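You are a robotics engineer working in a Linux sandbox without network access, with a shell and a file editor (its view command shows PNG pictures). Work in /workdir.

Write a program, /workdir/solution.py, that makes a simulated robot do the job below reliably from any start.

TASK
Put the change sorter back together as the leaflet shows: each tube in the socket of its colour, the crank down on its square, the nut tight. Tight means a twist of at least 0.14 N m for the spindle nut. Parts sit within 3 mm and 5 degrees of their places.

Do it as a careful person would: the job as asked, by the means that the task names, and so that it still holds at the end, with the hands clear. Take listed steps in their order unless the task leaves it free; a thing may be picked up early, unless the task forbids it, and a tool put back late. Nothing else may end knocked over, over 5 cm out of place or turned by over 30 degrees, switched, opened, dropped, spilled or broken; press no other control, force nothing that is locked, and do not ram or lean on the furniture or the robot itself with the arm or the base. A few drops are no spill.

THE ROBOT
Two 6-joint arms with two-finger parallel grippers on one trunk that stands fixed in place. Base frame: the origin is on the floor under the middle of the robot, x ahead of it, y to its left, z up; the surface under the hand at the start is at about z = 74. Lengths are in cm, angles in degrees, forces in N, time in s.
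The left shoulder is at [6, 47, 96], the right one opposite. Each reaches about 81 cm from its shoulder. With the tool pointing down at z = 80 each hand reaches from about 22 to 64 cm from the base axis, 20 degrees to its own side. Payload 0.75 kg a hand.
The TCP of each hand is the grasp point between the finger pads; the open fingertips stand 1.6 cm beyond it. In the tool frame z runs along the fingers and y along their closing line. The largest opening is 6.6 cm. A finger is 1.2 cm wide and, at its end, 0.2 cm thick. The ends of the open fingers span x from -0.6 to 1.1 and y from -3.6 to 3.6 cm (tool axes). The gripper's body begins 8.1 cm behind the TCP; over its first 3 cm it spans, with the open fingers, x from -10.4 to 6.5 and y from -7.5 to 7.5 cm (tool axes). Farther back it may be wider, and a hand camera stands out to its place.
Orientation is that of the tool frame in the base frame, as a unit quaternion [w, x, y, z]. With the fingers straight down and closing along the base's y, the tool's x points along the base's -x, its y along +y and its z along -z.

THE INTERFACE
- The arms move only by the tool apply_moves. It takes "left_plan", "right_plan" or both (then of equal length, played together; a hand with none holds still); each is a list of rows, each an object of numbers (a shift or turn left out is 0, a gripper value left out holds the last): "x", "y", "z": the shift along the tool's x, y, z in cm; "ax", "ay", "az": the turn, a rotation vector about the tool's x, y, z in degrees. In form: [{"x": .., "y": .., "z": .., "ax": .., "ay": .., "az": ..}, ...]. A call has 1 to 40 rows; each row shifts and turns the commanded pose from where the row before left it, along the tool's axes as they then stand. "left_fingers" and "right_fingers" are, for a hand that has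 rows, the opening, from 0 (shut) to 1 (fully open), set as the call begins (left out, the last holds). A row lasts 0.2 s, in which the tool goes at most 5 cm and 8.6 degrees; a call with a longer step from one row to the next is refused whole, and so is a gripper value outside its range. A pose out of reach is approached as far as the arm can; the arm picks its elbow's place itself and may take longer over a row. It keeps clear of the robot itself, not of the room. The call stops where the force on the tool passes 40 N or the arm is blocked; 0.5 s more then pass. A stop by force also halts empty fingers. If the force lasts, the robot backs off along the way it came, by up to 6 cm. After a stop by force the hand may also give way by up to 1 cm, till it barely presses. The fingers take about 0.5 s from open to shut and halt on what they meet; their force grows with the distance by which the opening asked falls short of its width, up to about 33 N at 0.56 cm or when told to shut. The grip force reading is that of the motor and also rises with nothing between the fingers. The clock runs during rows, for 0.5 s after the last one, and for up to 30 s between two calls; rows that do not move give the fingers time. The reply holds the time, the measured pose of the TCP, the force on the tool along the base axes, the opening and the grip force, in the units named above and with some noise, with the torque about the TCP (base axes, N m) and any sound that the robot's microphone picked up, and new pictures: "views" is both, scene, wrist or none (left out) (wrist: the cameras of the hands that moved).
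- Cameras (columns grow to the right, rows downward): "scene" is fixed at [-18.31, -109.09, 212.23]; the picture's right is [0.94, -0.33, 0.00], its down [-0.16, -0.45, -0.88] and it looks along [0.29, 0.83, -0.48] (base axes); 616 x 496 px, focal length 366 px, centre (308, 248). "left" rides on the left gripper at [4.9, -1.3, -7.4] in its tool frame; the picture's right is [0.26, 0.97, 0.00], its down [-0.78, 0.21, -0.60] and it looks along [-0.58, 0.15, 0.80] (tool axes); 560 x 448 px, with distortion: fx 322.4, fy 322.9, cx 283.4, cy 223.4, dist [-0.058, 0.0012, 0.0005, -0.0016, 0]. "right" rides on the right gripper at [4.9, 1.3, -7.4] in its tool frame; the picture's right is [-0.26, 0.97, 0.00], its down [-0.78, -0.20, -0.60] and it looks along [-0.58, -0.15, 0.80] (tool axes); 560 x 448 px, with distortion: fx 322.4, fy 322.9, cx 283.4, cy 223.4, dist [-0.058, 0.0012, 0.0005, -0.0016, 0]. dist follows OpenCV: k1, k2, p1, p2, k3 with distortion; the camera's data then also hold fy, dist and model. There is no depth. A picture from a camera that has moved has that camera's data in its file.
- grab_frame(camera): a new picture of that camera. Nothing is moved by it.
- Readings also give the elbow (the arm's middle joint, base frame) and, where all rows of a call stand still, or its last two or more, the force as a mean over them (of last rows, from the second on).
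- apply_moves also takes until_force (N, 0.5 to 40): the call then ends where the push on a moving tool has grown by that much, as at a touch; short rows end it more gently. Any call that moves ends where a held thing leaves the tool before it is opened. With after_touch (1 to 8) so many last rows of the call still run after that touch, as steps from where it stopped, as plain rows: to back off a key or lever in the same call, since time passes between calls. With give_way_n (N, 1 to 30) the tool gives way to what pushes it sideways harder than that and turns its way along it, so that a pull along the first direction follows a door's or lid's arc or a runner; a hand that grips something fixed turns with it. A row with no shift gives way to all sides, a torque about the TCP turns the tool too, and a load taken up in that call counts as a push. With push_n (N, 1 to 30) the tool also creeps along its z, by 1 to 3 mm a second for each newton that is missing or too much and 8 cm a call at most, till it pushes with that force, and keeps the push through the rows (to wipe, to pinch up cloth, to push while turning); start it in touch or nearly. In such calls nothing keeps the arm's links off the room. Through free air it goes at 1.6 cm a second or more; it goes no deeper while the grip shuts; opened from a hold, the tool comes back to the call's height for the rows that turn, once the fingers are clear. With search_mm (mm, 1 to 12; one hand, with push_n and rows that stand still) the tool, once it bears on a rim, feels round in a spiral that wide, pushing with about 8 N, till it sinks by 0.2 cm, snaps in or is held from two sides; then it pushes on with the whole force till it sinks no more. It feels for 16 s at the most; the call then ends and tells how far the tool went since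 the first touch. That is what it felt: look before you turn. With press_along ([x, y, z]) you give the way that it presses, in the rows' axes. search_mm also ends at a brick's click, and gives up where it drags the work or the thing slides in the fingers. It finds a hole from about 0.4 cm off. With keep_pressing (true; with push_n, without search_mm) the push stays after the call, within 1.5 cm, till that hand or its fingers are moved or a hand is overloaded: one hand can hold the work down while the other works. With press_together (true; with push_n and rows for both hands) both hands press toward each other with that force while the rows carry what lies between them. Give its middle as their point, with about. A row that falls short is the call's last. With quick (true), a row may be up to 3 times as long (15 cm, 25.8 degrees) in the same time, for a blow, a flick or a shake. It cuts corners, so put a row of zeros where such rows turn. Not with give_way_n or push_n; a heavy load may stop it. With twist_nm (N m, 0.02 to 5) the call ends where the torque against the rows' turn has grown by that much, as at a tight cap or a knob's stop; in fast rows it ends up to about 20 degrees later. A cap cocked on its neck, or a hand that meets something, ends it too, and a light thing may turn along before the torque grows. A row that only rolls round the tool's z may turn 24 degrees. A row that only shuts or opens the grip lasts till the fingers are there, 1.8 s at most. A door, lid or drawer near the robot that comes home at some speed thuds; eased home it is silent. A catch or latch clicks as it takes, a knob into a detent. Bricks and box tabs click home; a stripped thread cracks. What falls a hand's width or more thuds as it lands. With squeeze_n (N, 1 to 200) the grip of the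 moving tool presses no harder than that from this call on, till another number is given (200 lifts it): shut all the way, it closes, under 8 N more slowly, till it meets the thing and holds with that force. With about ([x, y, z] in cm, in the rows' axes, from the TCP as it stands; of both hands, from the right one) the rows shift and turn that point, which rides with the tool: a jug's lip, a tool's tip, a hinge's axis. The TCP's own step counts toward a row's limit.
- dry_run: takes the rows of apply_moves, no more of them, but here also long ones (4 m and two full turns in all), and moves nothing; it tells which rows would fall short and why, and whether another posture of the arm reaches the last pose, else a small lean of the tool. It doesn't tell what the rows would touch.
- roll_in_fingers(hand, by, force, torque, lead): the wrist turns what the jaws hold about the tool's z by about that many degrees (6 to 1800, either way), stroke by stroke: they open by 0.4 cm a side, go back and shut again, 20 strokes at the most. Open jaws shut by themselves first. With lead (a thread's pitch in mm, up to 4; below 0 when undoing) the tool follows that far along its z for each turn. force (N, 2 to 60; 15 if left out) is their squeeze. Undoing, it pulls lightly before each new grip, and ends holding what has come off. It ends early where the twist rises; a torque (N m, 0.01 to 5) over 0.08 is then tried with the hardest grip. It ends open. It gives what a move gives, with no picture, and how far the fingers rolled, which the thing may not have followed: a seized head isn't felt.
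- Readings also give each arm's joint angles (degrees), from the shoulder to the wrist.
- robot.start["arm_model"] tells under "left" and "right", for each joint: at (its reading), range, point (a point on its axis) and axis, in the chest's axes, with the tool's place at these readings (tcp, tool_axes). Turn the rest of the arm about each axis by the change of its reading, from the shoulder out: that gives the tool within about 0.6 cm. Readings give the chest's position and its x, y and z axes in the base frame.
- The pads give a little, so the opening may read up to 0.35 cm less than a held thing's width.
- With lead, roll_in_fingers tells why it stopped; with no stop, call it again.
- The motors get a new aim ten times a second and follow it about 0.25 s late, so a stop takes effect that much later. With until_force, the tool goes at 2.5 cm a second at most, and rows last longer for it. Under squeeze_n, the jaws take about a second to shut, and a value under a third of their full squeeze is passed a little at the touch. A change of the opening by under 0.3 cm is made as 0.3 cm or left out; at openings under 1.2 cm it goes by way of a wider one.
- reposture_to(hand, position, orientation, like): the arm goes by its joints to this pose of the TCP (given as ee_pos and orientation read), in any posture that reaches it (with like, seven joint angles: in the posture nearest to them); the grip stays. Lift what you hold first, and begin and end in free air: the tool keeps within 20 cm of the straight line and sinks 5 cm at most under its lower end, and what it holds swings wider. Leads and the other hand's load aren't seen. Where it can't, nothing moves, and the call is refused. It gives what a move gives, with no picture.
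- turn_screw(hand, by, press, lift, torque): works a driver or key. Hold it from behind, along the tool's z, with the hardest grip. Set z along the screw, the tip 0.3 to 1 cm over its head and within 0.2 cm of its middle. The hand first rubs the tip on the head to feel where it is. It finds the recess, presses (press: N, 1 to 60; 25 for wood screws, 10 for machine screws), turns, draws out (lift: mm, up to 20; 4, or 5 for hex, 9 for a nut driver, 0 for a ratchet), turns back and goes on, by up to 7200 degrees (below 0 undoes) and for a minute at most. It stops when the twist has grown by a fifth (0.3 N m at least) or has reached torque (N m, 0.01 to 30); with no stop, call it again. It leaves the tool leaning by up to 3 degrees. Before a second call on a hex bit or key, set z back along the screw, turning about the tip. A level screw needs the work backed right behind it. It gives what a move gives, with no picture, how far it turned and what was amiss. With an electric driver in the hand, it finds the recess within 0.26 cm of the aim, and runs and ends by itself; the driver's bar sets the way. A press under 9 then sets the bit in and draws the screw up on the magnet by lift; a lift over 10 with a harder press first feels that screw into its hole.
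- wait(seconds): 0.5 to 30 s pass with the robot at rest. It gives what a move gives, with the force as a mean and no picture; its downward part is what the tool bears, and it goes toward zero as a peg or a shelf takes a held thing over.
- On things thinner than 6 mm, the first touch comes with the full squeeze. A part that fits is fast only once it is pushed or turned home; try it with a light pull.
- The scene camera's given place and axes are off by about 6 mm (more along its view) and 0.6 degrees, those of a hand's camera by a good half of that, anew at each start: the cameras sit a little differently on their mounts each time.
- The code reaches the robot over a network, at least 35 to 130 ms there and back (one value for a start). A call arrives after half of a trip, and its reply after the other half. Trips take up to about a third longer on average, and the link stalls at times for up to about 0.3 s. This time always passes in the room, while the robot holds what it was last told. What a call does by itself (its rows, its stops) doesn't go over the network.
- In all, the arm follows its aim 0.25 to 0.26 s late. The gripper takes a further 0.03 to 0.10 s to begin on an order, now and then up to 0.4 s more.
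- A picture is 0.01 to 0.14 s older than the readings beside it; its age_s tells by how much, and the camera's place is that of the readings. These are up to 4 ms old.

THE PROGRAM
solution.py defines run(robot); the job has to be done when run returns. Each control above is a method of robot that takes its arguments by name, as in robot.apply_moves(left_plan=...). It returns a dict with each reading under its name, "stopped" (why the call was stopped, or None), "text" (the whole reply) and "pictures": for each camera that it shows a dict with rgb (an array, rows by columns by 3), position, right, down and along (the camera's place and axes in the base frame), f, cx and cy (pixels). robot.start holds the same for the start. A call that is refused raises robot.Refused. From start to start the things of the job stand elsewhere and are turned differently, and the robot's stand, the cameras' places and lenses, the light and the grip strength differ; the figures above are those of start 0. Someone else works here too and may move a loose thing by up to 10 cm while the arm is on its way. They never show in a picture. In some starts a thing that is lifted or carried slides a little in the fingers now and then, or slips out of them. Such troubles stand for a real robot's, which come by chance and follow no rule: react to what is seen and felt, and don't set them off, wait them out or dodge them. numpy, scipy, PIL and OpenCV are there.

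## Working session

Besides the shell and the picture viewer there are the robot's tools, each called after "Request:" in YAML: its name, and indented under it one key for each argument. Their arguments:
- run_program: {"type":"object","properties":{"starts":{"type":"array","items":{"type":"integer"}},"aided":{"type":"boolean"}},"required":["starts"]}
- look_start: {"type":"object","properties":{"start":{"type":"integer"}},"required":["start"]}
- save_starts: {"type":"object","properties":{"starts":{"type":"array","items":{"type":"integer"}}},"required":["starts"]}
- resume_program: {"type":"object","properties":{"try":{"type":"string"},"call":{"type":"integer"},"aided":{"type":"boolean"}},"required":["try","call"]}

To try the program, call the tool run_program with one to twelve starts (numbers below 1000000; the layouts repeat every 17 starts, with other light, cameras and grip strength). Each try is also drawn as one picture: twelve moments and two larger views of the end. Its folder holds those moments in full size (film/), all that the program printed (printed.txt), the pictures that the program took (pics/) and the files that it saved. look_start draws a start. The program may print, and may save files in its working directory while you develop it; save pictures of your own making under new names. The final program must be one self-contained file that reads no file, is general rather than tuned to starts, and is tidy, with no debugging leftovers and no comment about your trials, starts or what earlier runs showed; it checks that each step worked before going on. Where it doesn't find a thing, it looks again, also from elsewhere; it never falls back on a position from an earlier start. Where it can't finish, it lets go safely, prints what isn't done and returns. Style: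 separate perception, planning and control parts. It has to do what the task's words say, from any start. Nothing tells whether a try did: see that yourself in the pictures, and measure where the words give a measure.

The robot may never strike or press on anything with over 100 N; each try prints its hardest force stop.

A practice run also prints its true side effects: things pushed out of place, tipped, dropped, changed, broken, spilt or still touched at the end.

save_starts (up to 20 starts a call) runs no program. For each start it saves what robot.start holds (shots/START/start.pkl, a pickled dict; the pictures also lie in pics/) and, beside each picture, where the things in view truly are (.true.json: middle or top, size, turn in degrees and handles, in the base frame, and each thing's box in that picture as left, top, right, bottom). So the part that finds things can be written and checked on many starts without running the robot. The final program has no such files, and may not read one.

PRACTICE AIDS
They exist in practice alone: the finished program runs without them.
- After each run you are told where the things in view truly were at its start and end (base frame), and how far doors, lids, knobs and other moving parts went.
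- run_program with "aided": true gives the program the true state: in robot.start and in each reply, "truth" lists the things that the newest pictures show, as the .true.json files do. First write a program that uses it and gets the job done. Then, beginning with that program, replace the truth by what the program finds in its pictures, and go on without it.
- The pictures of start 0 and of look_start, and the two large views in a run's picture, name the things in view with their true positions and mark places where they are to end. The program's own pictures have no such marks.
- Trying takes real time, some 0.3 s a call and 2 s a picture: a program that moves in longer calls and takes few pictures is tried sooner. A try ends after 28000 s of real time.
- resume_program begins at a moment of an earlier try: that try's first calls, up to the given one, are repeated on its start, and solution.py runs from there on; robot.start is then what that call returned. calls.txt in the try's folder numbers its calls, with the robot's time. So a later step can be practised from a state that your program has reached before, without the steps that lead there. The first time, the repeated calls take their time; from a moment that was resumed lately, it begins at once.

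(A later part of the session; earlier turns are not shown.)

```bash
cd /workdir; cat src/e_planning.py
```

```text
# =============================================================================
# Planning
# =============================================================================

APPROACH = 7.0      # how far behind a grasp the hand stops to look
LIFT = 4.0          # how far a part is lifted from where it stood
HOVER = 1.2         # how far above its first touch a part is held to be looked at
OPEN_ROOM = 2.2     # how far from everything a hand stays while it travels
STROKE_WORTH = 800  # the cost of a stroke, times its span

# The spans of distance, and of angle from the vertical, from which to look.
ViewStyle = namedtuple('ViewStyle', 'distances slants may_stay')
SURVEY_VIEW = ViewStyle((38, 46), (0, 30), False)
CLOSE_VIEW = ViewStyle((22, 36), (5, 35), False)
SEARCH_VIEW = ViewStyle((28, 40), (20, 45), False)
SIDE_VIEW = ViewStyle((20, 42), (35, 75), True)
NEAR_VIEW = ViewStyle((15, 21), (25, 50), True)

# offset: how the part's frame is turned, by its symmetry, for the grasp; tip: how far the part is tipped into it;
# passing: a pose in the air, and the transfer by which the other hand takes the part on from there.
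Transfer = namedtuple('Transfer', 'cost hand grasp offset tip seat passing',
                      defaults=[None, None, np.eye(4), 0, None, None])
NO_TRANSFER = Transfer(np.inf)
# transfer: the hand and its grasp on a post; places: the poses that the base takes; blockers: the parts in its way.
Drag = namedtuple('Drag', 'transfer places blockers')
# foot: a frame with x along the edge of the shield that stays on the table, and y towards the other edge.
Raising = namedtuple('Raising', 'cost hand foot style', defaults=[None, None, ()])
# The stages of raising: the shield's angle, how far the hand lags behind it, the opening, and where the tip
# of the lifting finger is along and across the shield.
RAISING = np.array([(0, 4, 6.4, 8.6, 0), (0, 4, 6.4, 7.6, 0), (0, 0, 6.4, 7.6, 0), (20, 0, 6.4, 7.6, 0),
                    (40, 0, 6.4, 7.6, 0), (56, 0, 6.4, 7.6, 0), (80, 24, 5.0, 7.6, 0), (108, 56, 3.5, 7.6, 0),
                    (108, 56, 3.5, 8.3, -0.4), (112, 72, 3.5, 7.0, -1.1), (112, 90, 3.5, 5.7, -1.6)])


class Obstacles:
    """The table, and the bodies and balls that a hand has to keep clear of.

    table is the level of its top, and front the least x to which it is known to reach.
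    """

    def __init__(self, table, bodies, balls=None, front=-np.inf):
        self.table, self.bodies, self.balls, self.front = table, bodies, balls, front

    def clearance(self, centres, radii):
        """Least gap, up to 3 cm, that each set of balls leaves to the obstacles."""
        def gaps_to(centre, radius):
            return np.sqrt(np.abs(squares - points @ (2 * centre) + centre @ centre)) - radii - radius

        points = centres.reshape(-1, 3)
        radii, squares = np.broadcast_to(radii, centres.shape[:-1]).ravel(), np.einsum('ni,ni->n', points, points)
        gaps = np.minimum(points[:, 2] - self.table + 0.4 - radii, 3.0)
        for shape, pose in self.bodies:
            near = np.flatnonzero(gaps_to(transform(pose, shape.centre[None])[0], shape.radius) < 3)
            local = transform(inverse(pose), points[near])
            inside = (np.maximum(shape.low - local, local - shape.high) < 3 + radii[near, None]).all(1)
            near, local = near[inside], local[inside]
            if len(near):
                gaps[near] = np.minimum(gaps[near], shape.distance(local) - radii[near])
        if self.balls is not None:
            for centre, radius in zip(*self.balls):
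                gaps = np.minimum(gaps, gaps_to(centre, radius) - 3.0)
        return gaps.reshape(centres.shape[:-1]).min(-1)

    def hides(self, points, eye):
        """Which of the points something hides from the eye."""
        rays = unit(eye - points)
        hidden = np.zeros(len(points), bool)
        for shape, pose in self.bodies:
            local = transform(inverse(pose), np.vstack([points + 0.5 * rays, eye]))
            hidden |= shape.hides(local[:-1], local[-1])
        if self.balls is not None:
            offsets = self.balls[0][:, None] - points
            along = np.clip((offsets * rays).sum(2), 0, np.linalg.norm(eye - points, axis=1))
            misses = np.linalg.norm(offsets - along[..., None] * rays, axis=2)
            hidden |= (misses < self.balls[1][:, None] + 0.4).any(0)
        return hidden

    def arm_clearance(self, linkage, joints, carried):
        """Least gap that an arm leaves in each of the postures, with the balls that its tool carries."""
        postures = joints.reshape(-1, 6)
        batches = np.array_split(postures, len(postures) * len(carried) // 40000 + 1)
        gaps = [self.clearance(*linkage.balls(batch, carried)) for batch in batches]
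        return np.concatenate(gaps).reshape(joints.shape[:-1])


def equivalents(pose, period):
    """The pose turned about its z by each multiple of the period."""
    return pose @ turn('z', np.arange(0, 360, period))


def station_costs(linkage, grasps, poses, rise, obstacles=None, letting_go=False, leeway=0.0):
    """Cost of each grasp (rows) on a part at each pose (columns), with the way to and from it.

    It is high near the ends of the arm's reach and near obstacles, and infinite beyond the leeway.
    """
    if len(grasps) > 1 and len(grasps) * len(poses) > 3000:
        halves = grasps[:len(grasps) // 2], grasps[len(grasps) // 2:]
        return np.vstack([station_costs(linkage, half, poses, rise, obstacles, letting_go, leeway) for half in halves])
    tools = poses[None] @ np.array([grasp.pose for grasp in grasps])[:, None]
    joints = linkage.solve(np.array([tools, tools @ shift(z=-2.5), tools @ shift(z=-APPROACH), shift(z=rise) @ tools]))
    margin = np.minimum(joint_margin(joints) + 10 * leeway, 2 * (spare_reach(joints) + leeway))
    costs = np.where(margin > 0.3, 12 / (np.maximum(margin, 0) + 1) + (joints[..., 3] / 90) ** 2, np.inf).max(0)
    if obstacles is not None:
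        openings = np.array([release_opening(grasp.width) if letting_go else grasp.opening for grasp in grasps])
        for opening in np.unique(openings):
            chosen = np.isfinite(costs) & (openings == opening)[:, None]
            room = obstacles.arm_clearance(linkage, joints[:, chosen], hand_balls(opening)).min(0)
            costs[chosen] += np.where(room + leeway > 0.02, 4 * np.maximum(1 - room / 0.8, 0) ** 2, np.inf)
    return costs


def release_opening(width):
    return max(width + 0.6, 1.3)


def rise_over(seat):
    """How far above its place a part is held to be looked at."""
    return max([ledge.height for ledge in seat.ledges], default=0) + HOVER


def seat_costs(linkage, grasps, host, seat, obstacles=None, leeway=0.0):
    """Cost of each grasp (rows) at each of a seat's equal places (columns).

    Also the span of the clockwise stroke that is best made from there, which is none without a thread.
    """
    lowest = seat.slide - seat.thread
    targets = equivalents(host @ seat.pose @ shift(z=lowest), seat.turns) @ seat.stance
    costs = station_costs(linkage, grasps, targets, rise_over(seat) - lowest, obstacles, True, leeway)
    if not seat.thread:
        return costs + seat.awkwardness, np.zeros_like(costs)
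    spans = np.arange(0, 181, seat.turns)
    worst = np.maximum.accumulate([np.roll(costs, span // seat.turns, 1) for span in spans])[spans >= 40]
    totals = STROKE_WORTH / spans[spans >= 40, None, None] + 2 * worst
    return totals.min(0), spans[spans >= 40][totals.argmin(0)]


def looking_ahead(linkages, host, seat, next_part, next_seat):
    """The seat, with the cost of each of its equal places for the part that goes onto this one."""
    costs = np.array([min(seat_costs(linkage, next_part.grasps, place, next_seat)[0].min() for linkage in linkages)
                      for place in equivalents(host @ seat.pose, seat.turns)]).clip(0, 20)
    return seat._replace(awkwardness=costs - costs.min())


def cheapest(transfers):
    return min([NO_TRANSFER, *transfers], key=lambda transfer: transfer.cost)


def tipping(grasp, tips):
    """How a part turns between the pads of a grasp as it is tipped by this angle, or by each of these."""
    level = (inverse(grasp.hinge) @ grasp.pose @ shift(z=0.6))[2, 3]
    return grasp.hinge @ about((0, 0, level), turn('x', tips)) @ inverse(grasp.hinge)


def shunning(part, failures):
    """The part, with a higher cost for each grasp that is like more than one of these."""
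    def weighed(grasp):
        likes = sum(np.less(gap(grasp.pose, failure.pose), (3, 25)).all() for failure in failures)
        return grasp._replace(cost=grasp.cost + 2 * max(likes - 1, 0))

    righting = part.righting._replace(grasps=list(map(weighed, part.righting.grasps)))
    return part._replace(grasps=list(map(weighed, part.grasps)), righting=righting)


def plan_picks(linkage, part, pose, obstacles, tips=(0,)):
    """The ways, best first, in which a hand can pick a part up, tipping it by one of the tips."""
    offsets, picks = equivalents(np.eye(4), part.symmetry), []
    tipped = [grasp._replace(pose=turned @ grasp.pose) for grasp in part.grasps for turned in tipping(grasp, tips)]
    costs = station_costs(linkage, tipped, pose @ offsets, LIFT, obstacles).reshape(-1, len(tips), len(offsets))
    for grasp, table in zip(part.grasps, costs + np.abs(tips)[:, None] / 2):
        i, j = np.unravel_index(table.argmin(), table.shape)
        if abs(tips[i]) > 36:       # so that the upper finger still gets behind the part's edge
            grasp = grasp._replace(opening=min(grasp.opening, 2.5))
        if np.isfinite(table[i, j]):
            picks.append(Transfer(table[i, j] / 2 + grasp.cost, linkage.hand, grasp, offsets[j], tips[i]))
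    return sorted(picks, key=lambda pick: pick.cost)


def plan_transfer(linkages, part, pose, host, seat, obstacles, tips=(0,)):
    """The best hand and grasp to take a part from its pose to a seat."""
    transfers = []
    for linkage in linkages:
        picks = plan_picks(linkage, part, pose, obstacles, tips)
        if picks:
            costs = seat_costs(linkage, [pick.grasp for pick in picks], host, seat, obstacles)[0].min(1)
            transfers += [pick._replace(cost=pick.cost + cost, seat=seat) for pick, cost in zip(picks, costs)]
    return cheapest(transfers)


def hand_gaps(first, second):
    """The gap that two hands leave between them, for each first (rows) and each second grasp (columns)."""
    balls = hand_balls(3.0, coarse=True)
    these, those = (transform(np.array([grasp.pose for grasp in grasps]), balls[:, :3]) for grasps in (first, second))
    return np.array([(np.linalg.norm(those[:, :, None] - centres, axis=3) - balls[:, 3:] - balls[:, 3]).min((1, 2))
                     for centres in these])


def plan_meeting(giver, picks, taker, part, host, seat, obstacles, worst=np.inf):
    """The best of a giver's picks after which it can pass the part to the taker.

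    worst is the most that the taker's grasp costs at the seat, even if it is no good there.
    """
    meetings = np.concatenate([equivalents(shift(x, y, obstacles.table + 17 + abs(tilt) / 18), ROUND) @ turn('y', tilt)
                               for x, y, tilt in product((24, 30), (-8, 0, 8), (0, 90, -90))])
    ends = seat_costs(taker, part.grasps, host, seat, obstacles)[0].min(1).clip(0, worst)
    ends += [grasp.cost for grasp in part.grasps]
    gives, takes = [pick.grasp for pick in picks], [grasp for grasp, end in zip(part.grasps, ends) if end < np.inf]
    if not (gives and takes):
        return NO_TRANSFER
    giving = station_costs(giver, gives, meetings, 0) + [[pick.cost] for pick in picks] + lean_of(meetings) / 15
    taking = station_costs(taker, takes, meetings, LIFT) + ends[ends < np.inf, None]
    pairs, choices = np.argwhere(hand_gaps(gives, takes) > 3.0), []
    for k in range(len(meetings)):
        totals = giving[pairs[:, 0], k] + taking[pairs[:, 1], k]
        usable = np.flatnonzero(totals < np.inf)
        choices += [(totals[pair], *pairs[pair], k) for pair in usable[np.argsort(totals[usable])[:60]]]
    for cost, i, j, k in sorted(choices)[:600]:
        held = giver.solve(meetings[k] @ gives[i].pose)
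        beside = Obstacles(obstacles.table, obstacles.bodies, giver.balls(held, hand_balls(0, coarse=True)))
        coming = taker.solve(meetings[k] @ takes[j].pose @ shift(z=-APPROACH))
        if (beside.arm_clearance(taker, coming, hand_balls(takes[j].opening)) > OPEN_ROOM + 0.4
                and obstacles.clearance(transform(meetings[k], part.shape.samples), 0) > OPEN_ROOM + 0.6):
            second = Transfer(0, taker.hand, takes[j], seat=seat)
            return picks[i]._replace(cost=cost, seat=seat, passing=(meetings[k], second))
    return NO_TRANSFER


def plan_passing(linkages, part, pose, host, seat, obstacles, tips=(0,)):
    """A transfer in which one hand picks a part up and passes it to the other."""
    return cheapest(plan_meeting(giver, plan_picks(giver, part, pose, obstacles, tips), taker, part, host, seat,
                                 obstacles) for giver, taker in permutations(linkages))


def free_spots(part, obstacles, random):
    """Poses on the table, in its frame and in no order, where a part can stand with room all round."""
    spots = np.array([(x, y, 0) for x in np.arange(max(obstacles.front + 3, 27), 58, 2) for y in range(-42, 43, 2)])
    extent = np.linalg.norm(part.shape.samples[:, :2], axis=1).max()
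    room = Obstacles(0, obstacles.bodies).clearance((spots + [0, 0, obstacles.table + 1])[:, None], extent)
    return shift(*random.permutation(spots[room > np.interp(extent, [3, 7], [2.9, 1.2])]).T)


def plan_relay(linkages, part, pose, host, seat, obstacles, random):
    """A transfer to a spot on the table from which a second one reaches the seat."""
    table, spots = shift(z=obstacles.table), free_spots(part, obstacles, random)
    between_arms = sorted(spots[35:], key=lambda spot: spot[0, 3] + 1.2 * abs(spot[1, 3]))[:70:2]
    spots = equivalents(np.reshape([*spots[:35], *between_arms], (-1, 1, 4, 4)), ROUND)
    legs = np.full((2, spots.shape[0] * spots.shape[1]), np.inf)
    for linkage in linkages:
        ends = (station_costs(linkage, part.grasps, equivalents(pose, part.symmetry), LIFT, obstacles),
                seat_costs(linkage, part.grasps, host, seat, obstacles)[0])
        for leg, end in zip(legs, ends):
            costs = end.min(1) + [grasp.cost for grasp in part.grasps]
            chosen = [i for i in np.argsort(costs)[:40] if np.isfinite(costs[i])]
            if chosen:
                middle = station_costs(linkage, [part.grasps[i] for i in chosen], table @ np.concatenate(spots), LIFT)
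                np.minimum(leg, (middle + costs[chosen, None]).min(0), out=leg)
    totals = legs.reshape(2, len(spots), -1, part.symmetry // ROUND).min(2).sum(0)
    best = NO_TRANSFER
    for i in np.argsort(totals.min(1))[:12]:
        spot = spots[i, totals[i].argmin()]
        first = plan_transfer(linkages, part, pose, table, Seat('table', spot, part.symmetry), obstacles)
        cost = max(first.cost, plan_transfer(linkages, part, table @ spot, host, seat, obstacles).cost)
        if cost < best.cost:
            best = first._replace(cost=cost)
    return best


def table_seats(part, tilts, obstacles, random, count, attitude=np.eye(4)):
    """Seats at so many free spots of the table, turned every way, for a part at each of the tilts."""
    spots = equivalents(free_spots(part, obstacles, random)[:count, None], 30).reshape(-1, 4, 4)
    stances = part.shape.resting(tilts, attitude)
    return [Seat('table', spot, 360, stance=stance) for stance, spot in product(stances, spots)]


def plan_set_down(linkage, grasp, seats, obstacles):
    """The best of these seats on the table for a part that is held by this grasp."""
    if not seats:
        return NO_TRANSFER
    places = shift(z=obstacles.table) @ np.array([seat.pose @ seat.stance for seat in seats])
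    costs = station_costs(linkage, [grasp], places, LIFT, obstacles, True)[0] + lean_of(places) / 15
    return Transfer(costs.min(), linkage.hand, grasp, seat=seats[costs.argmin()])


def plan_righting(linkages, part, pose, obstacles, random):
    """A transfer that sets a fallen part on its foot or, failing that, lays it so that the next one can."""
    def laying(pose, seats):
        transfers = []
        for linkage in linkages:
            for pick in plan_picks(linkage, part, pose, obstacles)[:24]:
                end = plan_set_down(linkage, pick.grasp, seats, obstacles)
                transfers.append(pick._replace(cost=pick.cost + end.cost, seat=end.seat))
        return cheapest(transfers)

    footings = table_seats(part, part.righting.tilts, obstacles, random, 8)
    for pitch in part.righting.pitches:
        footings += table_seats(part, [0], obstacles, random, 8, turn('y', pitch))
    best = laying(pose, footings)
    sides = table_seats(part, part.righting.sides, obstacles, random, 20) if best.cost > 15 else []
    for _ in range(8 if sides else 0):
        turning = laying(pose, [sides[i] for i in random.permutation(len(sides))[:12]])
        if turning.hand:
            then = laying(shift(z=obstacles.table) @ turning.seat.pose @ turning.seat.stance, footings)
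            best = cheapest([best, turning._replace(cost=turning.cost + then.cost)])
    return best


def raising_tools(stages, level, way, lean):
    """The tool at these stages of raising the shield, in its foot's frame, from a first touch at this level."""
    angle, lag, opening, along, across = stages.T
    corner = shift(np.interp(lean, [-1, 1], [-0.74, 0.26]), 0, -1.62)
    return (turn('x', angle) @ shift(0, along, across + level) @ turn('x', -lag - np.degrees((0.43 - level) / 6.4))
            @ shift(y=-opening / 2) @ turn('z', way) @ DOWN @ turn('y', lean) @ corner)


def raising_cost(linkage, tools, obstacles):
    """Cost of taking an arm through the stages of raising the shield, on which its wrist may roll far round."""
    joints = linkage.solve(np.array([tools[0] @ shift(z=-APPROACH), *tools]))
    margin = min(joint_margin(joints[[0, -1]]).min(), joint_margin(joints * [1, 1, 0.95, 0.72, 1, 1]).min())
    if margin < 1 or np.abs(np.diff(joints, axis=0)).max() > 100:
        return np.inf
    room = min(obstacles.arm_clearance(linkage, posture, hand_balls(opening))
               for posture, opening in zip(joints[1:], RAISING[:, 2]))
    return 12 / margin + 4 * max(1 - room / 0.8, 0) ** 2 if room > 0.02 else np.inf


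def plan_raising(linkages, pose, obstacles):
    """The best way to turn up the shield, which lies flat at this pose, about one of its long edges."""
    middle = transform(pose, PARTS['shield'].shape.centre[None])[0]
    flat, raisings = shift(*middle[:2], obstacles.table) @ turn('z', yaw_of(pose)), [Raising(np.inf)]
    sheet = np.array([(x, y, 0.2) for x in np.linspace(-8.2, 8.2, 12) for y in (0.1, 4, 7.6)])
    for foot in equivalents(flat, 180) @ shift(y=-3.8):
        if obstacles.clearance(transform(foot @ turn('x', [45, 90, 135]), sheet), 0).min() < 0.1:
            continue
        for linkage, x, *style in product(linkages, np.arange(-4.5, 5, 1.5), (0.07, 0.42), (0, 180), range(-36, 37, 9)):
            cost = raising_cost(linkage, foot @ shift(x) @ raising_tools(RAISING, *style), obstacles)
            cost += (x / 3) ** 2 + 10 * style[0] + (style[2] / 20) ** 2 + 8 * (foot[:3, 1] @ pose[:3, 2] < 0)
            raisings.append(Raising(cost, linkage.hand, foot @ shift(x), style))
    return min(raisings, key=lambda raising: raising.cost)


def plan_order(linkages, pose):
    """The tubes in the order in which they are best set into a base at this pose: the most hemmed in first."""
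    def strain(name):
        bodies = [(PARTS[other].shape, pose @ SEATS[other].pose) for other in waiting if other != name]
        grasps, obstacles = PARTS[name].grasps, Obstacles(pose[2, 3], [*bodies, (PARTS['base'].shape, pose)])
        costs = [seat_costs(linkage, grasps, pose, SEATS[name], obstacles)[0].min(1) for linkage in linkages]
        return max(np.add(costs, [grasp.cost for grasp in grasps]).min(), 6)

    waiting, order = list(TUBES), []
    while waiting:
        order.insert(0, min(reversed(waiting), key=strain))
        waiting.remove(order[0])
    return order


def ease_of_seats(pose):
    """How easily the arms reach the seats of a base at this pose: below 0 if it is too far off or faces away."""
    facing = abs(wrap(yaw_of(pose) - 90)) - np.interp(pose[0, 3], [30, 42, 50, 58], [-60, 0, 48, 72])
    return min(facing / 15, (58.5 - pose[0, 3]) / 4)


def ease_of_rider(linkages, part, pose, obstacles):
    """The same measure for a part that lies on the base, with its pose and the obstacles in the base's frame."""
    grasps = []
    for grasp in (*part.grasps, *part.righting.grasps):
        tools, balls = equivalents(pose, part.symmetry) @ grasp.pose, hand_balls(grasp.opening)
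        room = obstacles.clearance(transform(tools, balls[:, :3]), balls[:, 3])
        grasps += [grasp._replace(pose=tool) for tool in tools[room > 0.12]]

    def ease(base):
        costs = [station_costs(linkage, grasps, base[None], LIFT).min() for linkage in linkages if grasps]
        return min(ease_of_seats(base) + 0.5, 2 - min(costs, default=np.inf) / 4)

    return ease


def dragged(pose, post, step, ease):
    """The poses of the base as a post is drawn along by such steps, until the ease reaches 1; or None."""
    places = [pose]
    while ease(places[-1]) < 1:
        if len(places) > 24:
            return None
        lever = places[-1][:3, :3] @ post
        angle = np.degrees(np.cross(lever, step)[2] / (FOOT_CIRCLE ** 2 + lever @ lever))
        places.append(shift(*step) @ about(places[-1][:3, 3] + lever, turn('z', angle)) @ places[-1])
    return np.array(places)


def plan_drag(linkages, pose, ease, load, loose, obstacles):
    """The best way to draw the base within reach by a post.

    load holds the bodies that go along, in the base's frame, and loose, by name, those that could make way.
    """
    def is_in_way(body):
        gaps = Obstacles(0, [body]).clearance(transform(places, rim), 0)
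        return gaps.min() < min(gaps[0], 1.5) - 0.3

    rim = PARTS['base'].shape.samples[PARTS['base'].shape.samples[:, 2] < POST_TOP]
    drags = [Drag(NO_TRANSFER, None, [])]
    for (post, grasps), heading in product(POST_GRASPS.items(), range(90, 271, 15)):
        places = dragged(pose, post, turn('z', heading)[:3, 0], ease)
        if places is None or any(map(is_in_way, obstacles.bodies)):
            continue
        blockers = [name for name, body in loose.items() if is_in_way(body)]
        staying = [*obstacles.bodies, *(body for name, body in loose.items() if name not in blockers)]
        for linkage in linkages:
            costs = np.array([grasp.cost + len(places) / 2 + 12 * len(blockers) for grasp in grasps])
            for place in places[[0, len(places) // 2, -1]]:
                around = Obstacles(obstacles.table, [*staying, *((shape, place @ local) for shape, local in load)])
                costs += station_costs(linkage, grasps, place[None], 0, around)[:, 0] / 3
            drags.append(Drag(Transfer(costs.min(), linkage.hand, grasps[costs.argmin()]), places, blockers))
    return min(drags, key=lambda drag: drag.transfer.cost)


def plan_route(linkage, start, goal, carried, obstacles):
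    """Way points in joint angles that lead clear of the obstacles to the goal, or None."""
    def room(first, second):
        return obstacles.arm_clearance(linkage, linkage.line(first, second, 1.5, 5.0), carried).min()

    def exits(joints, *steps):
        """Postures in the open that are reached from this one by such steps up, inward and back along the tool."""
        tool, here = linkage.tool(joints), obstacles.arm_clearance(linkage, joints, carried)
        inward = unit(SHOULDER[linkage.hand][:2] - tool[:2, 3])
        options = linkage.solve(np.array([shift(*(back * inward), up) @ tool @ shift(z=-draw)
                                          for up, back, draw in product(*steps)]))
        options[0] = joints
        options = options[joint_margin(options) > min(joint_margin(joints) - 0.1, 1)]
        options = options[obstacles.arm_clearance(linkage, options, carried) > OPEN_ROOM + 0.2]
        return [option for option in options if room(joints, option) > min(here - 0.35, 1.5)]

    def gateways(joints):
        return (exits(joints, (0, 3, 7, 12, 18, 26), (0, 7, 16), (0, 6))
                or exits(joints, range(0, 13, 2), np.arange(0, 8, 1.5), range(0, 9, 2))[:10])

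    def effort(route):
        """How far the joints go, and how far the tool gets above the table and towards its edge."""
        stops = np.array([start, *route, goal])
        x, _, z = linkage.tool(np.linspace(stops[:-1], stops[1:], 4))[..., :3, 3].T
        return (np.linalg.norm(np.diff(stops, axis=0)[:, :5], axis=1).sum()
                + 2 * z.mean() + 15 * np.maximum(obstacles.front + 7 - x, 0).mean())

    routes = sorted(map(list, product(gateways(start), gateways(goal))), key=effort)
    routes = routes[:20] + routes[20::5] + [[out, resting_joints(linkage), into] for out, into in routes[::11]]
    for route in routes:
        if all(room(first, second) > OPEN_ROOM for first, second in zip(route, route[1:])):
            return route + [goal]
    return None


def resting_joints(linkage):
    return linkage.solve(shift(24, 48 * SIDE[linkage.hand], 108) @ DOWN)


def plan_view(linkage, joints, lens, held, points, weights, style, obstacles, random, across=None):
    """Joint angles, best first, at which the hand's camera sees the most of the points past what is held.

    held has points of that, in the tool's axes. With across, the place of another camera,
    views that cross its line of sight are preferred.
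    """
    def worth(cameras):
        """What each point (columns) is worth in the picture of each camera (rows), if nothing hides it."""
        sights = cameras[:, None, :3, 3] - points
        ranges = np.linalg.norm(sights, axis=2)
        slants = np.degrees(np.arccos(sights[..., 2] / ranges))
        return (weights * lens.sees(transform(inverse(cameras), points), cover, 15)
                * np.minimum(style.distances[0] / ranges, 1) * (slants < style.slants[1] + 18))

    count, middle = 5000, np.average(points, 0, weights)
    aims = points[random.choice(len(points), count, p=weights / weights.sum())]
    aims += random.uniform(0, 1, (count, 1)) * (middle - aims)
    cameras = (shift(*aims.T) @ turn('z', random.uniform(0, 360, count))
               @ turn('y', 180 - random.uniform(*style.slants, count))
               @ turn('z', random.uniform(0, 360, count))
               @ shift(z=-random.uniform(*style.distances, count))
               @ turn('x', random.uniform(-18, 4, count)))
    mount = CAMERA_MOUNT[linkage.hand]
    angles = linkage.solve(cameras @ inverse(mount))
    usable = (joint_margin(angles) > 8) & (cameras[:, 0, 3] > 22) & (np.abs(cameras[:, 1, 3]) < 58)
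    usable[usable] = obstacles.arm_clearance(linkage, angles[usable], hand_balls(FULL_OPENING)) > 2.9
    angles = angles[usable]
    if style.may_stay and obstacles.arm_clearance(linkage, joints, hand_balls(FULL_OPENING)) > 2.0:
        angles = np.vstack([angles, joints])
    cameras = linkage.tool(angles) @ mount

    cover = lens.cover([(inverse(mount), FULL_OPENING)], 12, held=transform(inverse(mount), held))
    totals = np.concatenate([worth(batch).sum(1) for batch in np.array_split(cameras, 10)])
    travel = np.abs(angles - joints).max(1, initial=0)
    ease = np.where(travel > 0, 1 - travel / 500, 1.2)
    if across is not None:
        crossing = np.cross(unit(cameras[:, :3, 3] - middle), unit(across - middle))
        ease *= 0.3 + np.linalg.norm(crossing, axis=1)
    scores = {i: ease[i] * (worth(cameras[i, None]) * ~obstacles.hides(points, cameras[i, :3, 3])).sum()
              for i in np.argsort(-totals * ease)[:60]}
    return [angles[i] for i in sorted(scores, key=scores.get, reverse=True)[:6]]
```

```bash
cd /workdir; cat src/j_assembly.py
```

```text
# =============================================================================
# Control: the steps of the job
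# =============================================================================

class Assembly:
    """Takes each part to its seat, in the leaflet's order."""

    ATTEMPTS, TRIES_TO_A_GRASP = 16, 3
    SHIELD_TIPS = np.arange(-48, 49, 6)

    def __init__(self, bench):
        self.bench, self.world = bench, bench.world

    def prepare(self):
        for arm in self.bench.arms.values():
            arm.take_over()
        self.bench.look(*HANDS)
        self.bench.survey()
        self.bench.front = min(self.bench.points_on(name, 200)[:, 0].min() for name in PARTS)

    def is_seated(self, name, seat):
        """Whether a part is, as last seen, down on a seat all round."""
        if not (self.world.knows(name) and self.world.knows(seat.host)) or self.world.holders[name] in HANDS:
            return False
        part, offset = PARTS[name], inverse(seat.pose) @ self.world.pose(name, seat.host)
        offset = shift(z=np.clip(-offset[2, 3], 0, seat.thread)) @ offset
        level = part.key[1][2]
        points = [(0, 0, level), *product(*zip(part.shape.low[:2], part.shape.high[:2]), [level])]
        moves = transform(offset, np.array(points)) - points
        return (np.abs(moves[:, 2]).max() < 0.4 and np.linalg.norm(moves[0]) < 0.5
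                and abs(wrap(yaw_of(offset), seat.turns)) < 10)

    def plan(self, name, failures):
        """The transfer that takes a part to its seat, or nearer to it, after these grasps have failed."""
        bench, world, seat = self.bench, self.world, SEATS[name]
        part, pose, obstacles = shunning(PARTS[name], failures), world.pose(name), bench.obstacles(without=[name])
        linkages, fallen = world.linkages.values(), lean_of(pose) > FALLEN
        any_way = part._replace(grasps=[*part.grasps, *part.righting.grasps])
        if name == 'disc':
            seat = looking_ahead(linkages, world.pose(seat.host), seat, PARTS['crank'], SEATS['crank'])
        task = pose, world.pose(seat.host), seat, obstacles
        if name == 'shield':
            task = linkages, any_way if fallen else part, *task, self.SHIELD_TIPS
            direct = plan_transfer(*task)
            if direct.cost < 25:
                return direct
            best = cheapest([direct, plan_passing(*task)])
            if best.hand is None and fallen:
                return plan_transfer(*task[:3], world.pose('stand'), STAND_SEAT, *task[5:])
            return best
        direct = plan_transfer(linkages, part, *task)
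        if direct.cost < 9 and not fallen:
            return direct
        detour = NO_TRANSFER if fallen else plan_relay(linkages, part, *task, bench.random)
        if detour.hand is None and (fallen or direct.hand is None):
            detour = plan_righting(linkages, any_way, pose, obstacles, bench.random)
        return detour if detour.cost + 3 * (not fallen) < direct.cost else direct

    def take_hold(self, name, transfer):
        """Shuts the fingers on a part; returns its pose in the hand."""
        bench, world, hand, grasp = self.bench, self.world, transfer.hand, transfer.grasp
        arm, linkage, holder = bench.arms[hand], world.linkages[hand], world.holders[name]
        note('pick', name, hand, transfer.cost, 'lean %.0f tip %.0f' % (180 - lean_of(grasp.pose), transfer.tip), transfer.seat and transfer.seat.host)

        def taken():
            return world.pose(name) @ transfer.offset @ tipping(grasp, transfer.tip)

        def tool(back):
            return taken() @ grasp.pose @ shift(z=-back)

        def check(seen):
            if not seen:
                raise Trouble(f'the {name} is not where it was')
            costs = station_costs(linkage, [grasp], taken()[None], LIFT, bench.obstacles(without=[name]), leeway=0.2)
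            if np.isinf(costs):
                raise Trouble(f'the {name} has been moved')

        postures = linkage.solve(np.array([tool(APPROACH), tool(0)]))
        if holder not in HANDS:
            bench.make_way(hand, postures)
        if not bench.travel(hand, postures[0], grasp.opening, holder not in HANDS):
            raise Trouble(f'no way to the {name}')
        seen = name in bench.look(hand)
        bench.vision.misses[name] += not seen
        check(seen)
        bench.glide(hand, tool(3.5))
        bench.look(hand)
        check(not bench.vision.misses[name])
        bench.settle(hand, tool(1.0), 0.15, tries=2)
        bench.glide(hand, tool(0), 0.4, learn=False)
        miss = pose_twist(inverse(world.pose(hand)) @ tool(0)) * [1, 0, 1, 0, 1, 0]
        if transfer.tip:
            if lean_of(world.pose(name)) > FALLEN:
                arm.shut(10)
            x, y, z = ((world.pose(name) @ transfer.offset - taken()) @ grasp.hinge)[:3, 3]
            bench.glide(hand, shift(x, y, max(z, 0)) @ tool(0), 0.5, learn=False)
        arm.shut()
        note('grip', name, arm.opening, grasp.width, miss)
        if not max(grasp.width - 0.6, 0.08) < arm.opening < grasp.width + 0.35:
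            bench.vision.misses[name] += 1
            raise Trouble(f'the fingers missed the {name}')
        return twist_pose(miss) @ inverse(grasp.pose)

    def pick(self, name, transfer):
        """Takes hold of a part and lifts it clear."""
        bench, world, hand, grasp = self.bench, self.world, transfer.hand, transfer.grasp
        holder = world.holders[name]
        world.put(name, hand, self.take_hold(name, transfer), 0)
        pivot = adjoint(shift(*grasp.pose[:3, 3]))
        world.loosen(name, world.play(name, 0.15, 0.04) + pivot @ covariance(0, (0, 0, PARTS[name].swivel)) @ pivot.T)
        if holder in HANDS:
            bench.arms[holder].set_fingers(grasp.opening)
            bench.back_off(holder)
        else:
            way = world.pose(name) @ grasp.hinge if transfer.tip else np.eye(4)
            bench.glide(hand, shift(*LIFT * way[:3, 2]) @ world.pose(hand), 1.0)
        bench.look(hand)

    def pass_on(self, name, meeting, transfer):
        """Holds a part out at this pose, where the other hand takes it."""
        giver = self.world.holders[name]
        if not self.bench.travel(giver, self.world.linkages[giver].solve(meeting @ self.world.pose(giver, name))):
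            raise Trouble(f'no way to pass the {name} on')
        self.bench.look(giver)
        self.pick(name, transfer)

    def change_hands(self, name):
        """Passes a held part to the other hand, for a better grasp; tells if there was a way."""
        world, hand, seat = self.world, self.world.holders[name], SEATS[name]
        transfer = plan_meeting(world.linkages[hand], [Transfer(0, hand, grasp_on(world, name))],
                                world.linkages[OTHER_HAND[hand]], PARTS[name], world.pose(seat.host), seat,
                                self.bench.obstacles(without=[name]), 60)
        note('change hands', name, transfer.cost)
        if transfer.passing:
            self.pass_on(name, *transfer.passing)
        return bool(transfer.passing)

    def deliver(self, name, seat):
        """Takes a held part to a seat; if its grasp is no good for that, back to the table or to the other hand."""
        delivery = Delivery(self.bench, name, seat)
        if np.isinf(delivery.cost):
            delivery = Delivery(self.bench, name, self.parking(name))
        if np.isinf(delivery.cost) and self.change_hands(name):
            return
        delivery.approach()
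        checkpoint('hover ' + name)
        try:
            delivery.insert()
        except Trouble as trouble:
            note('trouble in seat', trouble)
            if self.grips(delivery.hand, name):
                delivery.rise_to(rise_over(delivery.seat))
                raise
        delivery.release()
        self.confirm(delivery)

    def confirm(self, delivery):
        """Looks, if need be from several sides, whether a part has gone into its place."""
        bench, name = self.bench, delivery.name
        seen = name in bench.look(*delivery.cameras)
        for hand in (delivery.hand, OTHER_HAND[delivery.hand], delivery.hand):
            note('released', name, seen, pose_twist(delivery.offset()), self.is_seated(name, delivery.seat))
            if seen and (delivery.seat.host == 'table' or self.is_seated(name, delivery.seat)):
                return
            delivery.expect(0.5)
            seen = bench.inspect(hand, name)
        if not seen:
            bench.vision.lose(name)

    def parking(self, name, as_it_hangs=False):
        """A seat where a held part can be left, the right way up or just as it hangs."""
        if name == 'shield' and not as_it_hangs:
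            return STAND_SEAT
        part, pose, obstacles = PARTS[name], self.world.pose(name), self.bench.obstacles(without=[name])
        seats = table_seats(part, (*part.righting.tilts, *part.righting.sides), obstacles, self.bench.random, 20,
                            shift(*-pose[:3, 3]) @ pose if as_it_hangs else np.eye(4))
        linkage = self.world.linkages[self.world.holders[name]]
        parked = plan_set_down(linkage, grasp_on(self.world, name), seats, obstacles)
        if np.isinf(parked.cost):
            raise Trouble(f'no room to set the {name} down')
        return parked.seat

    def grips(self, hand, name):
        thinnest = min(grasp.width for grasp in (*PARTS[name].grasps, *PARTS[name].righting.grasps))
        return self.bench.arms[hand].opening > max(thinnest - 0.6, 0.08)

    def recover(self):
        """Brings the hands, and what is known of them, back to a safe state."""
        bench, world = self.bench, self.world
        for hand, arm in bench.arms.items():
            arm.hold()
            for name in bench.held(hand):
                if not self.grips(hand, name):
                    bench.vision.lose(name)
            room = bench.obstacles().arm_clearance(world.linkages[hand], arm.joints, bench.carried(hand))
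            if room < 1.5 and not bench.held(hand):
                arm.set_fingers(min(arm.opening + 1.0, FULL_OPENING))
                bench.back_off(hand)

    def drag(self, drag):
        """Draws the base along by one of its posts."""
        bench, world, hand = self.bench, self.world, drag.transfer.hand
        bench.make_way(hand, world.linkages[hand].solve(drag.places @ drag.transfer.grasp.pose))
        self.take_hold('base', drag.transfer)
        grip = world.pose(hand, 'base')
        try:
            if gap(world.pose('base'), drag.places[0])[0] > 0.8:
                raise Trouble('the base has been moved')
            tools = world.pose('base') @ inverse(drag.places[0]) @ drag.places @ grip
            bench.arms[hand].follow(bench.reach(hand, tools), learn=False)
            note('dragged', pose_twist(inverse(tools[-1]) @ world.pose(hand)), bench.arms[hand].reply[hand + '_force'])
            bench.glide(hand, world.pose(hand), learn=False)
        finally:
            world.put('base', 'table', upright(world.pose(hand) @ inverse(grip)), on_table(1.0, 5))
            bench.arms[hand].set_fingers(drag.transfer.grasp.opening)
            bench.back_off(hand)
        if not bench.inspect(hand, 'base'):
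            bench.vision.lose('base')
        note('base', world.knows('base') and pose_twist(inverse(drag.places[-1]) @ world.pose('base')))

    def clear_away(self, name, places):
        """Moves a part to a spot on the table that the base does not pass on its way through these places."""
        obstacles = self.bench.obstacles(without=[name])
        # Hung under the table, the base takes up the spots and hinders no hand.
        obstacles.bodies += [(PARTS['base'].shape, place @ DOWN) for place in places[::-3]]
        transfer = plan_righting(self.world.linkages.values(), PARTS[name], self.world.pose(name),
                                 obstacles, self.bench.random)
        if transfer.hand is None:
            raise Trouble(f'no room for the {name}')
        self.pick(name, transfer)
        self.deliver(name, transfer.seat)

    def load(self):
        """The base and the parts on it, by name, as bodies in its frame."""
        return {name: (PARTS[name].shape, self.world.pose(name, 'base')) for name in self.world.parts()
                if 'base' in (name, self.world.holders[name])}

    def move_base(self, ease):
        """Draws the base nearer and round if this measure of its pose is below 0."""
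        bench, world = self.bench, self.world
        for _ in range(self.ATTEMPTS):
            try:
                bench.survey()
                note('facing', world.pose('base')[:2, 3], yaw_of(world.pose('base')), ease(world.pose('base')))
                if ease(world.pose('base')) > 0:
                    return
                for name in bench.held('left') + bench.held('right'):
                    self.deliver(name, self.parking(name))
                bench.survey()
                load = self.load()
                loose = {name: (PARTS[name].shape, world.pose(name)) for name in SEATS if name not in (*load, 'shield')}
                drag = plan_drag(world.linkages.values(), world.pose('base'), ease, load.values(), loose,
                                 bench.obstacles(without=[*load, *loose]))
                if drag.places is None:
                    return
                if drag.blockers:
                    self.clear_away(drag.blockers[0], drag.places)
                else:
                    self.drag(drag)
            except Trouble as trouble:
                print(f'While moving the base: {trouble}.')
                note('trouble', trouble)
                self.recover()

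    def bring_within_reach(self, name):
        """Looks again at a part that offers no grasp and, if it lies on the base, moves the base for it."""
        bench, world, part = self.bench, self.world, PARTS[name]
        hand = 'left' if world.pose(name)[1, 3] > 0 else 'right'
        if not any(bench.inspect(hand, name) for _ in range(2)):
            return bench.vision.lose(name)
        middle = transform(world.pose(name, 'base'), part.shape.centre[None])[0]
        if (np.abs(middle) < PARTS['base'].shape.high).all() and 'rail' not in bench.vision.fitted:
            world.hand_over(name, 'base', 0)
            others = Obstacles(0, [body for other, body in self.load().items() if other != name])
            self.move_base(ease_of_rider(world.linkages.values(), part, world.pose(name, 'base'), others))

    def find_square(self):
        """Looks how the disc stands, since it turns freely on the spindle."""
        bench, world = self.bench, self.world
        points = transform(world.pose('disc'), HUB_SQUARE.samples)
        hands = sorted(HANDS, key=lambda hand: np.linalg.norm(world.pose(hand)[:3, 3] - points[0]))
        for hand, may_stay in zip([*hands[:1], *hands], (True, False, False)):
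            if bench.view(hand, points, np.ones(len(points)), NEAR_VIEW._replace(may_stay=may_stay)):
                bench.look(hand)
                if bench.vision.find_square(bench.pictures[0]):
                    return

    def refit_tubes(self):
        """Sets in again any tube that has been knocked in its socket, for as long as the rail is not on."""
        bench, vision = self.bench, self.bench.vision
        for name in TUBES:
            if (name in vision.fitted and self.world.holders.get('rail') != 'base' and vision.misses[name]
                    and not any(bench.inspect(hand, name) for hand in HANDS) and vision.misses[name] > 1):
                print(f'The {name} is no longer in its place.')
                del vision.fitted[name]
                vision.lose(name)
                self.fit(name)

    def fit(self, name):
        """Works on a part, from wherever it is found to be, until it is seen in its seat."""
        bench, world, seat, tries, failures = self.bench, self.world, SEATS[name], 0, []
        for _ in range(self.ATTEMPTS):
            try:
                if not any(map(bench.held, HANDS)):
                    self.refit_tubes()
                bench.survey()
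                if self.is_seated(name, SEATS[name]):
                    world.hand_over(name, SEATS[name].host, 0)
                    if SEATS[name].thread:
                        Tightening(bench).run()
                    bench.vision.fitted[name] = world.pose(name, 'base')
                    return
                if name in TUBES:
                    self.move_base(ease_of_seats)
                if world.holders[name] not in HANDS:
                    if name == 'crank':
                        self.find_square()
                    transfer = self.plan(name, failures)
                    if transfer.hand is None:
                        self.bring_within_reach(name)
                        raise Trouble('there was no grasp for it')
                    seat, tries = transfer.seat, 0
                    failures.append(transfer.grasp)
                    self.pick(name, transfer)
                    failures.clear()
                    if transfer.passing:
                        self.pass_on(name, *transfer.passing)
                if tries:
                    world.unsettle(0.3)
                tries += 1
                self.deliver(name, seat if tries <= self.TRIES_TO_A_GRASP else self.parking(name))
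            except Trouble as trouble:
                print(f'While fitting the {name}: {trouble}.')
                note('trouble', trouble)
                self.recover()
        raise Defeat(f'the {name} could not be fitted')

    def centre_crank(self):
        """Puts the crank square on the disc again if it has been turned since it was fitted."""
        turned = yaw_of(inverse(self.bench.vision.fitted['crank']) @ self.world.pose('crank', 'base'))
        note('crank turned', turned)
        for _ in range(3 if abs(turned) > 2 else 0):
            try:
                self.bench.survey()
                return Centring(self.bench).run()
            except Trouble as trouble:
                print(f'While centring the crank: {trouble}.')
                self.recover()

    def withdraw(self):
        """Sets down what the hands still hold, and takes them clear of the work."""
        self.bench.wary = False
        for attempt in range(5):
            try:
                self.recover()
                for hand in HANDS:
                    for name in self.bench.held(hand):
                        self.deliver(name, self.parking(name, attempt > 1))
                if not any(map(self.bench.held, HANDS)) and all([self.bench.rest(hand) for hand in HANDS]):
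                    return
            except Trouble as trouble:
                print(f'While clearing the hands: {trouble}.')

    def run(self):
        """Does the job as far as it can; returns the parts that are not fitted."""
        pending = list(SEATS)
        try:
            self.prepare()
            checkpoint('surveyed')
            self.move_base(ease_of_seats)
            pending[:len(TUBES)] = plan_order(self.world.linkages.values(), self.world.pose('base'))
            for name in list(pending):
                self.fit(name)
                pending.remove(name)
                checkpoint('done ' + name)
            self.centre_crank()
            for hand in HANDS:
                self.bench.inspect(hand, 'base')
        except (Trouble, Defeat) as reason:
            print(f'Stopped: {reason}.')
        self.withdraw()
        return [name for name, seat in SEATS.items()
                if name in pending or self.bench.vision.misses[name] > 2 or not self.is_seated(name, seat)]


def run(robot):
    undone = Assembly(Workbench(robot)).run()
    print('Not done: ' + ', '.join(undone) + '.' if undone else 'The change sorter is together and its nut is tight.')
```

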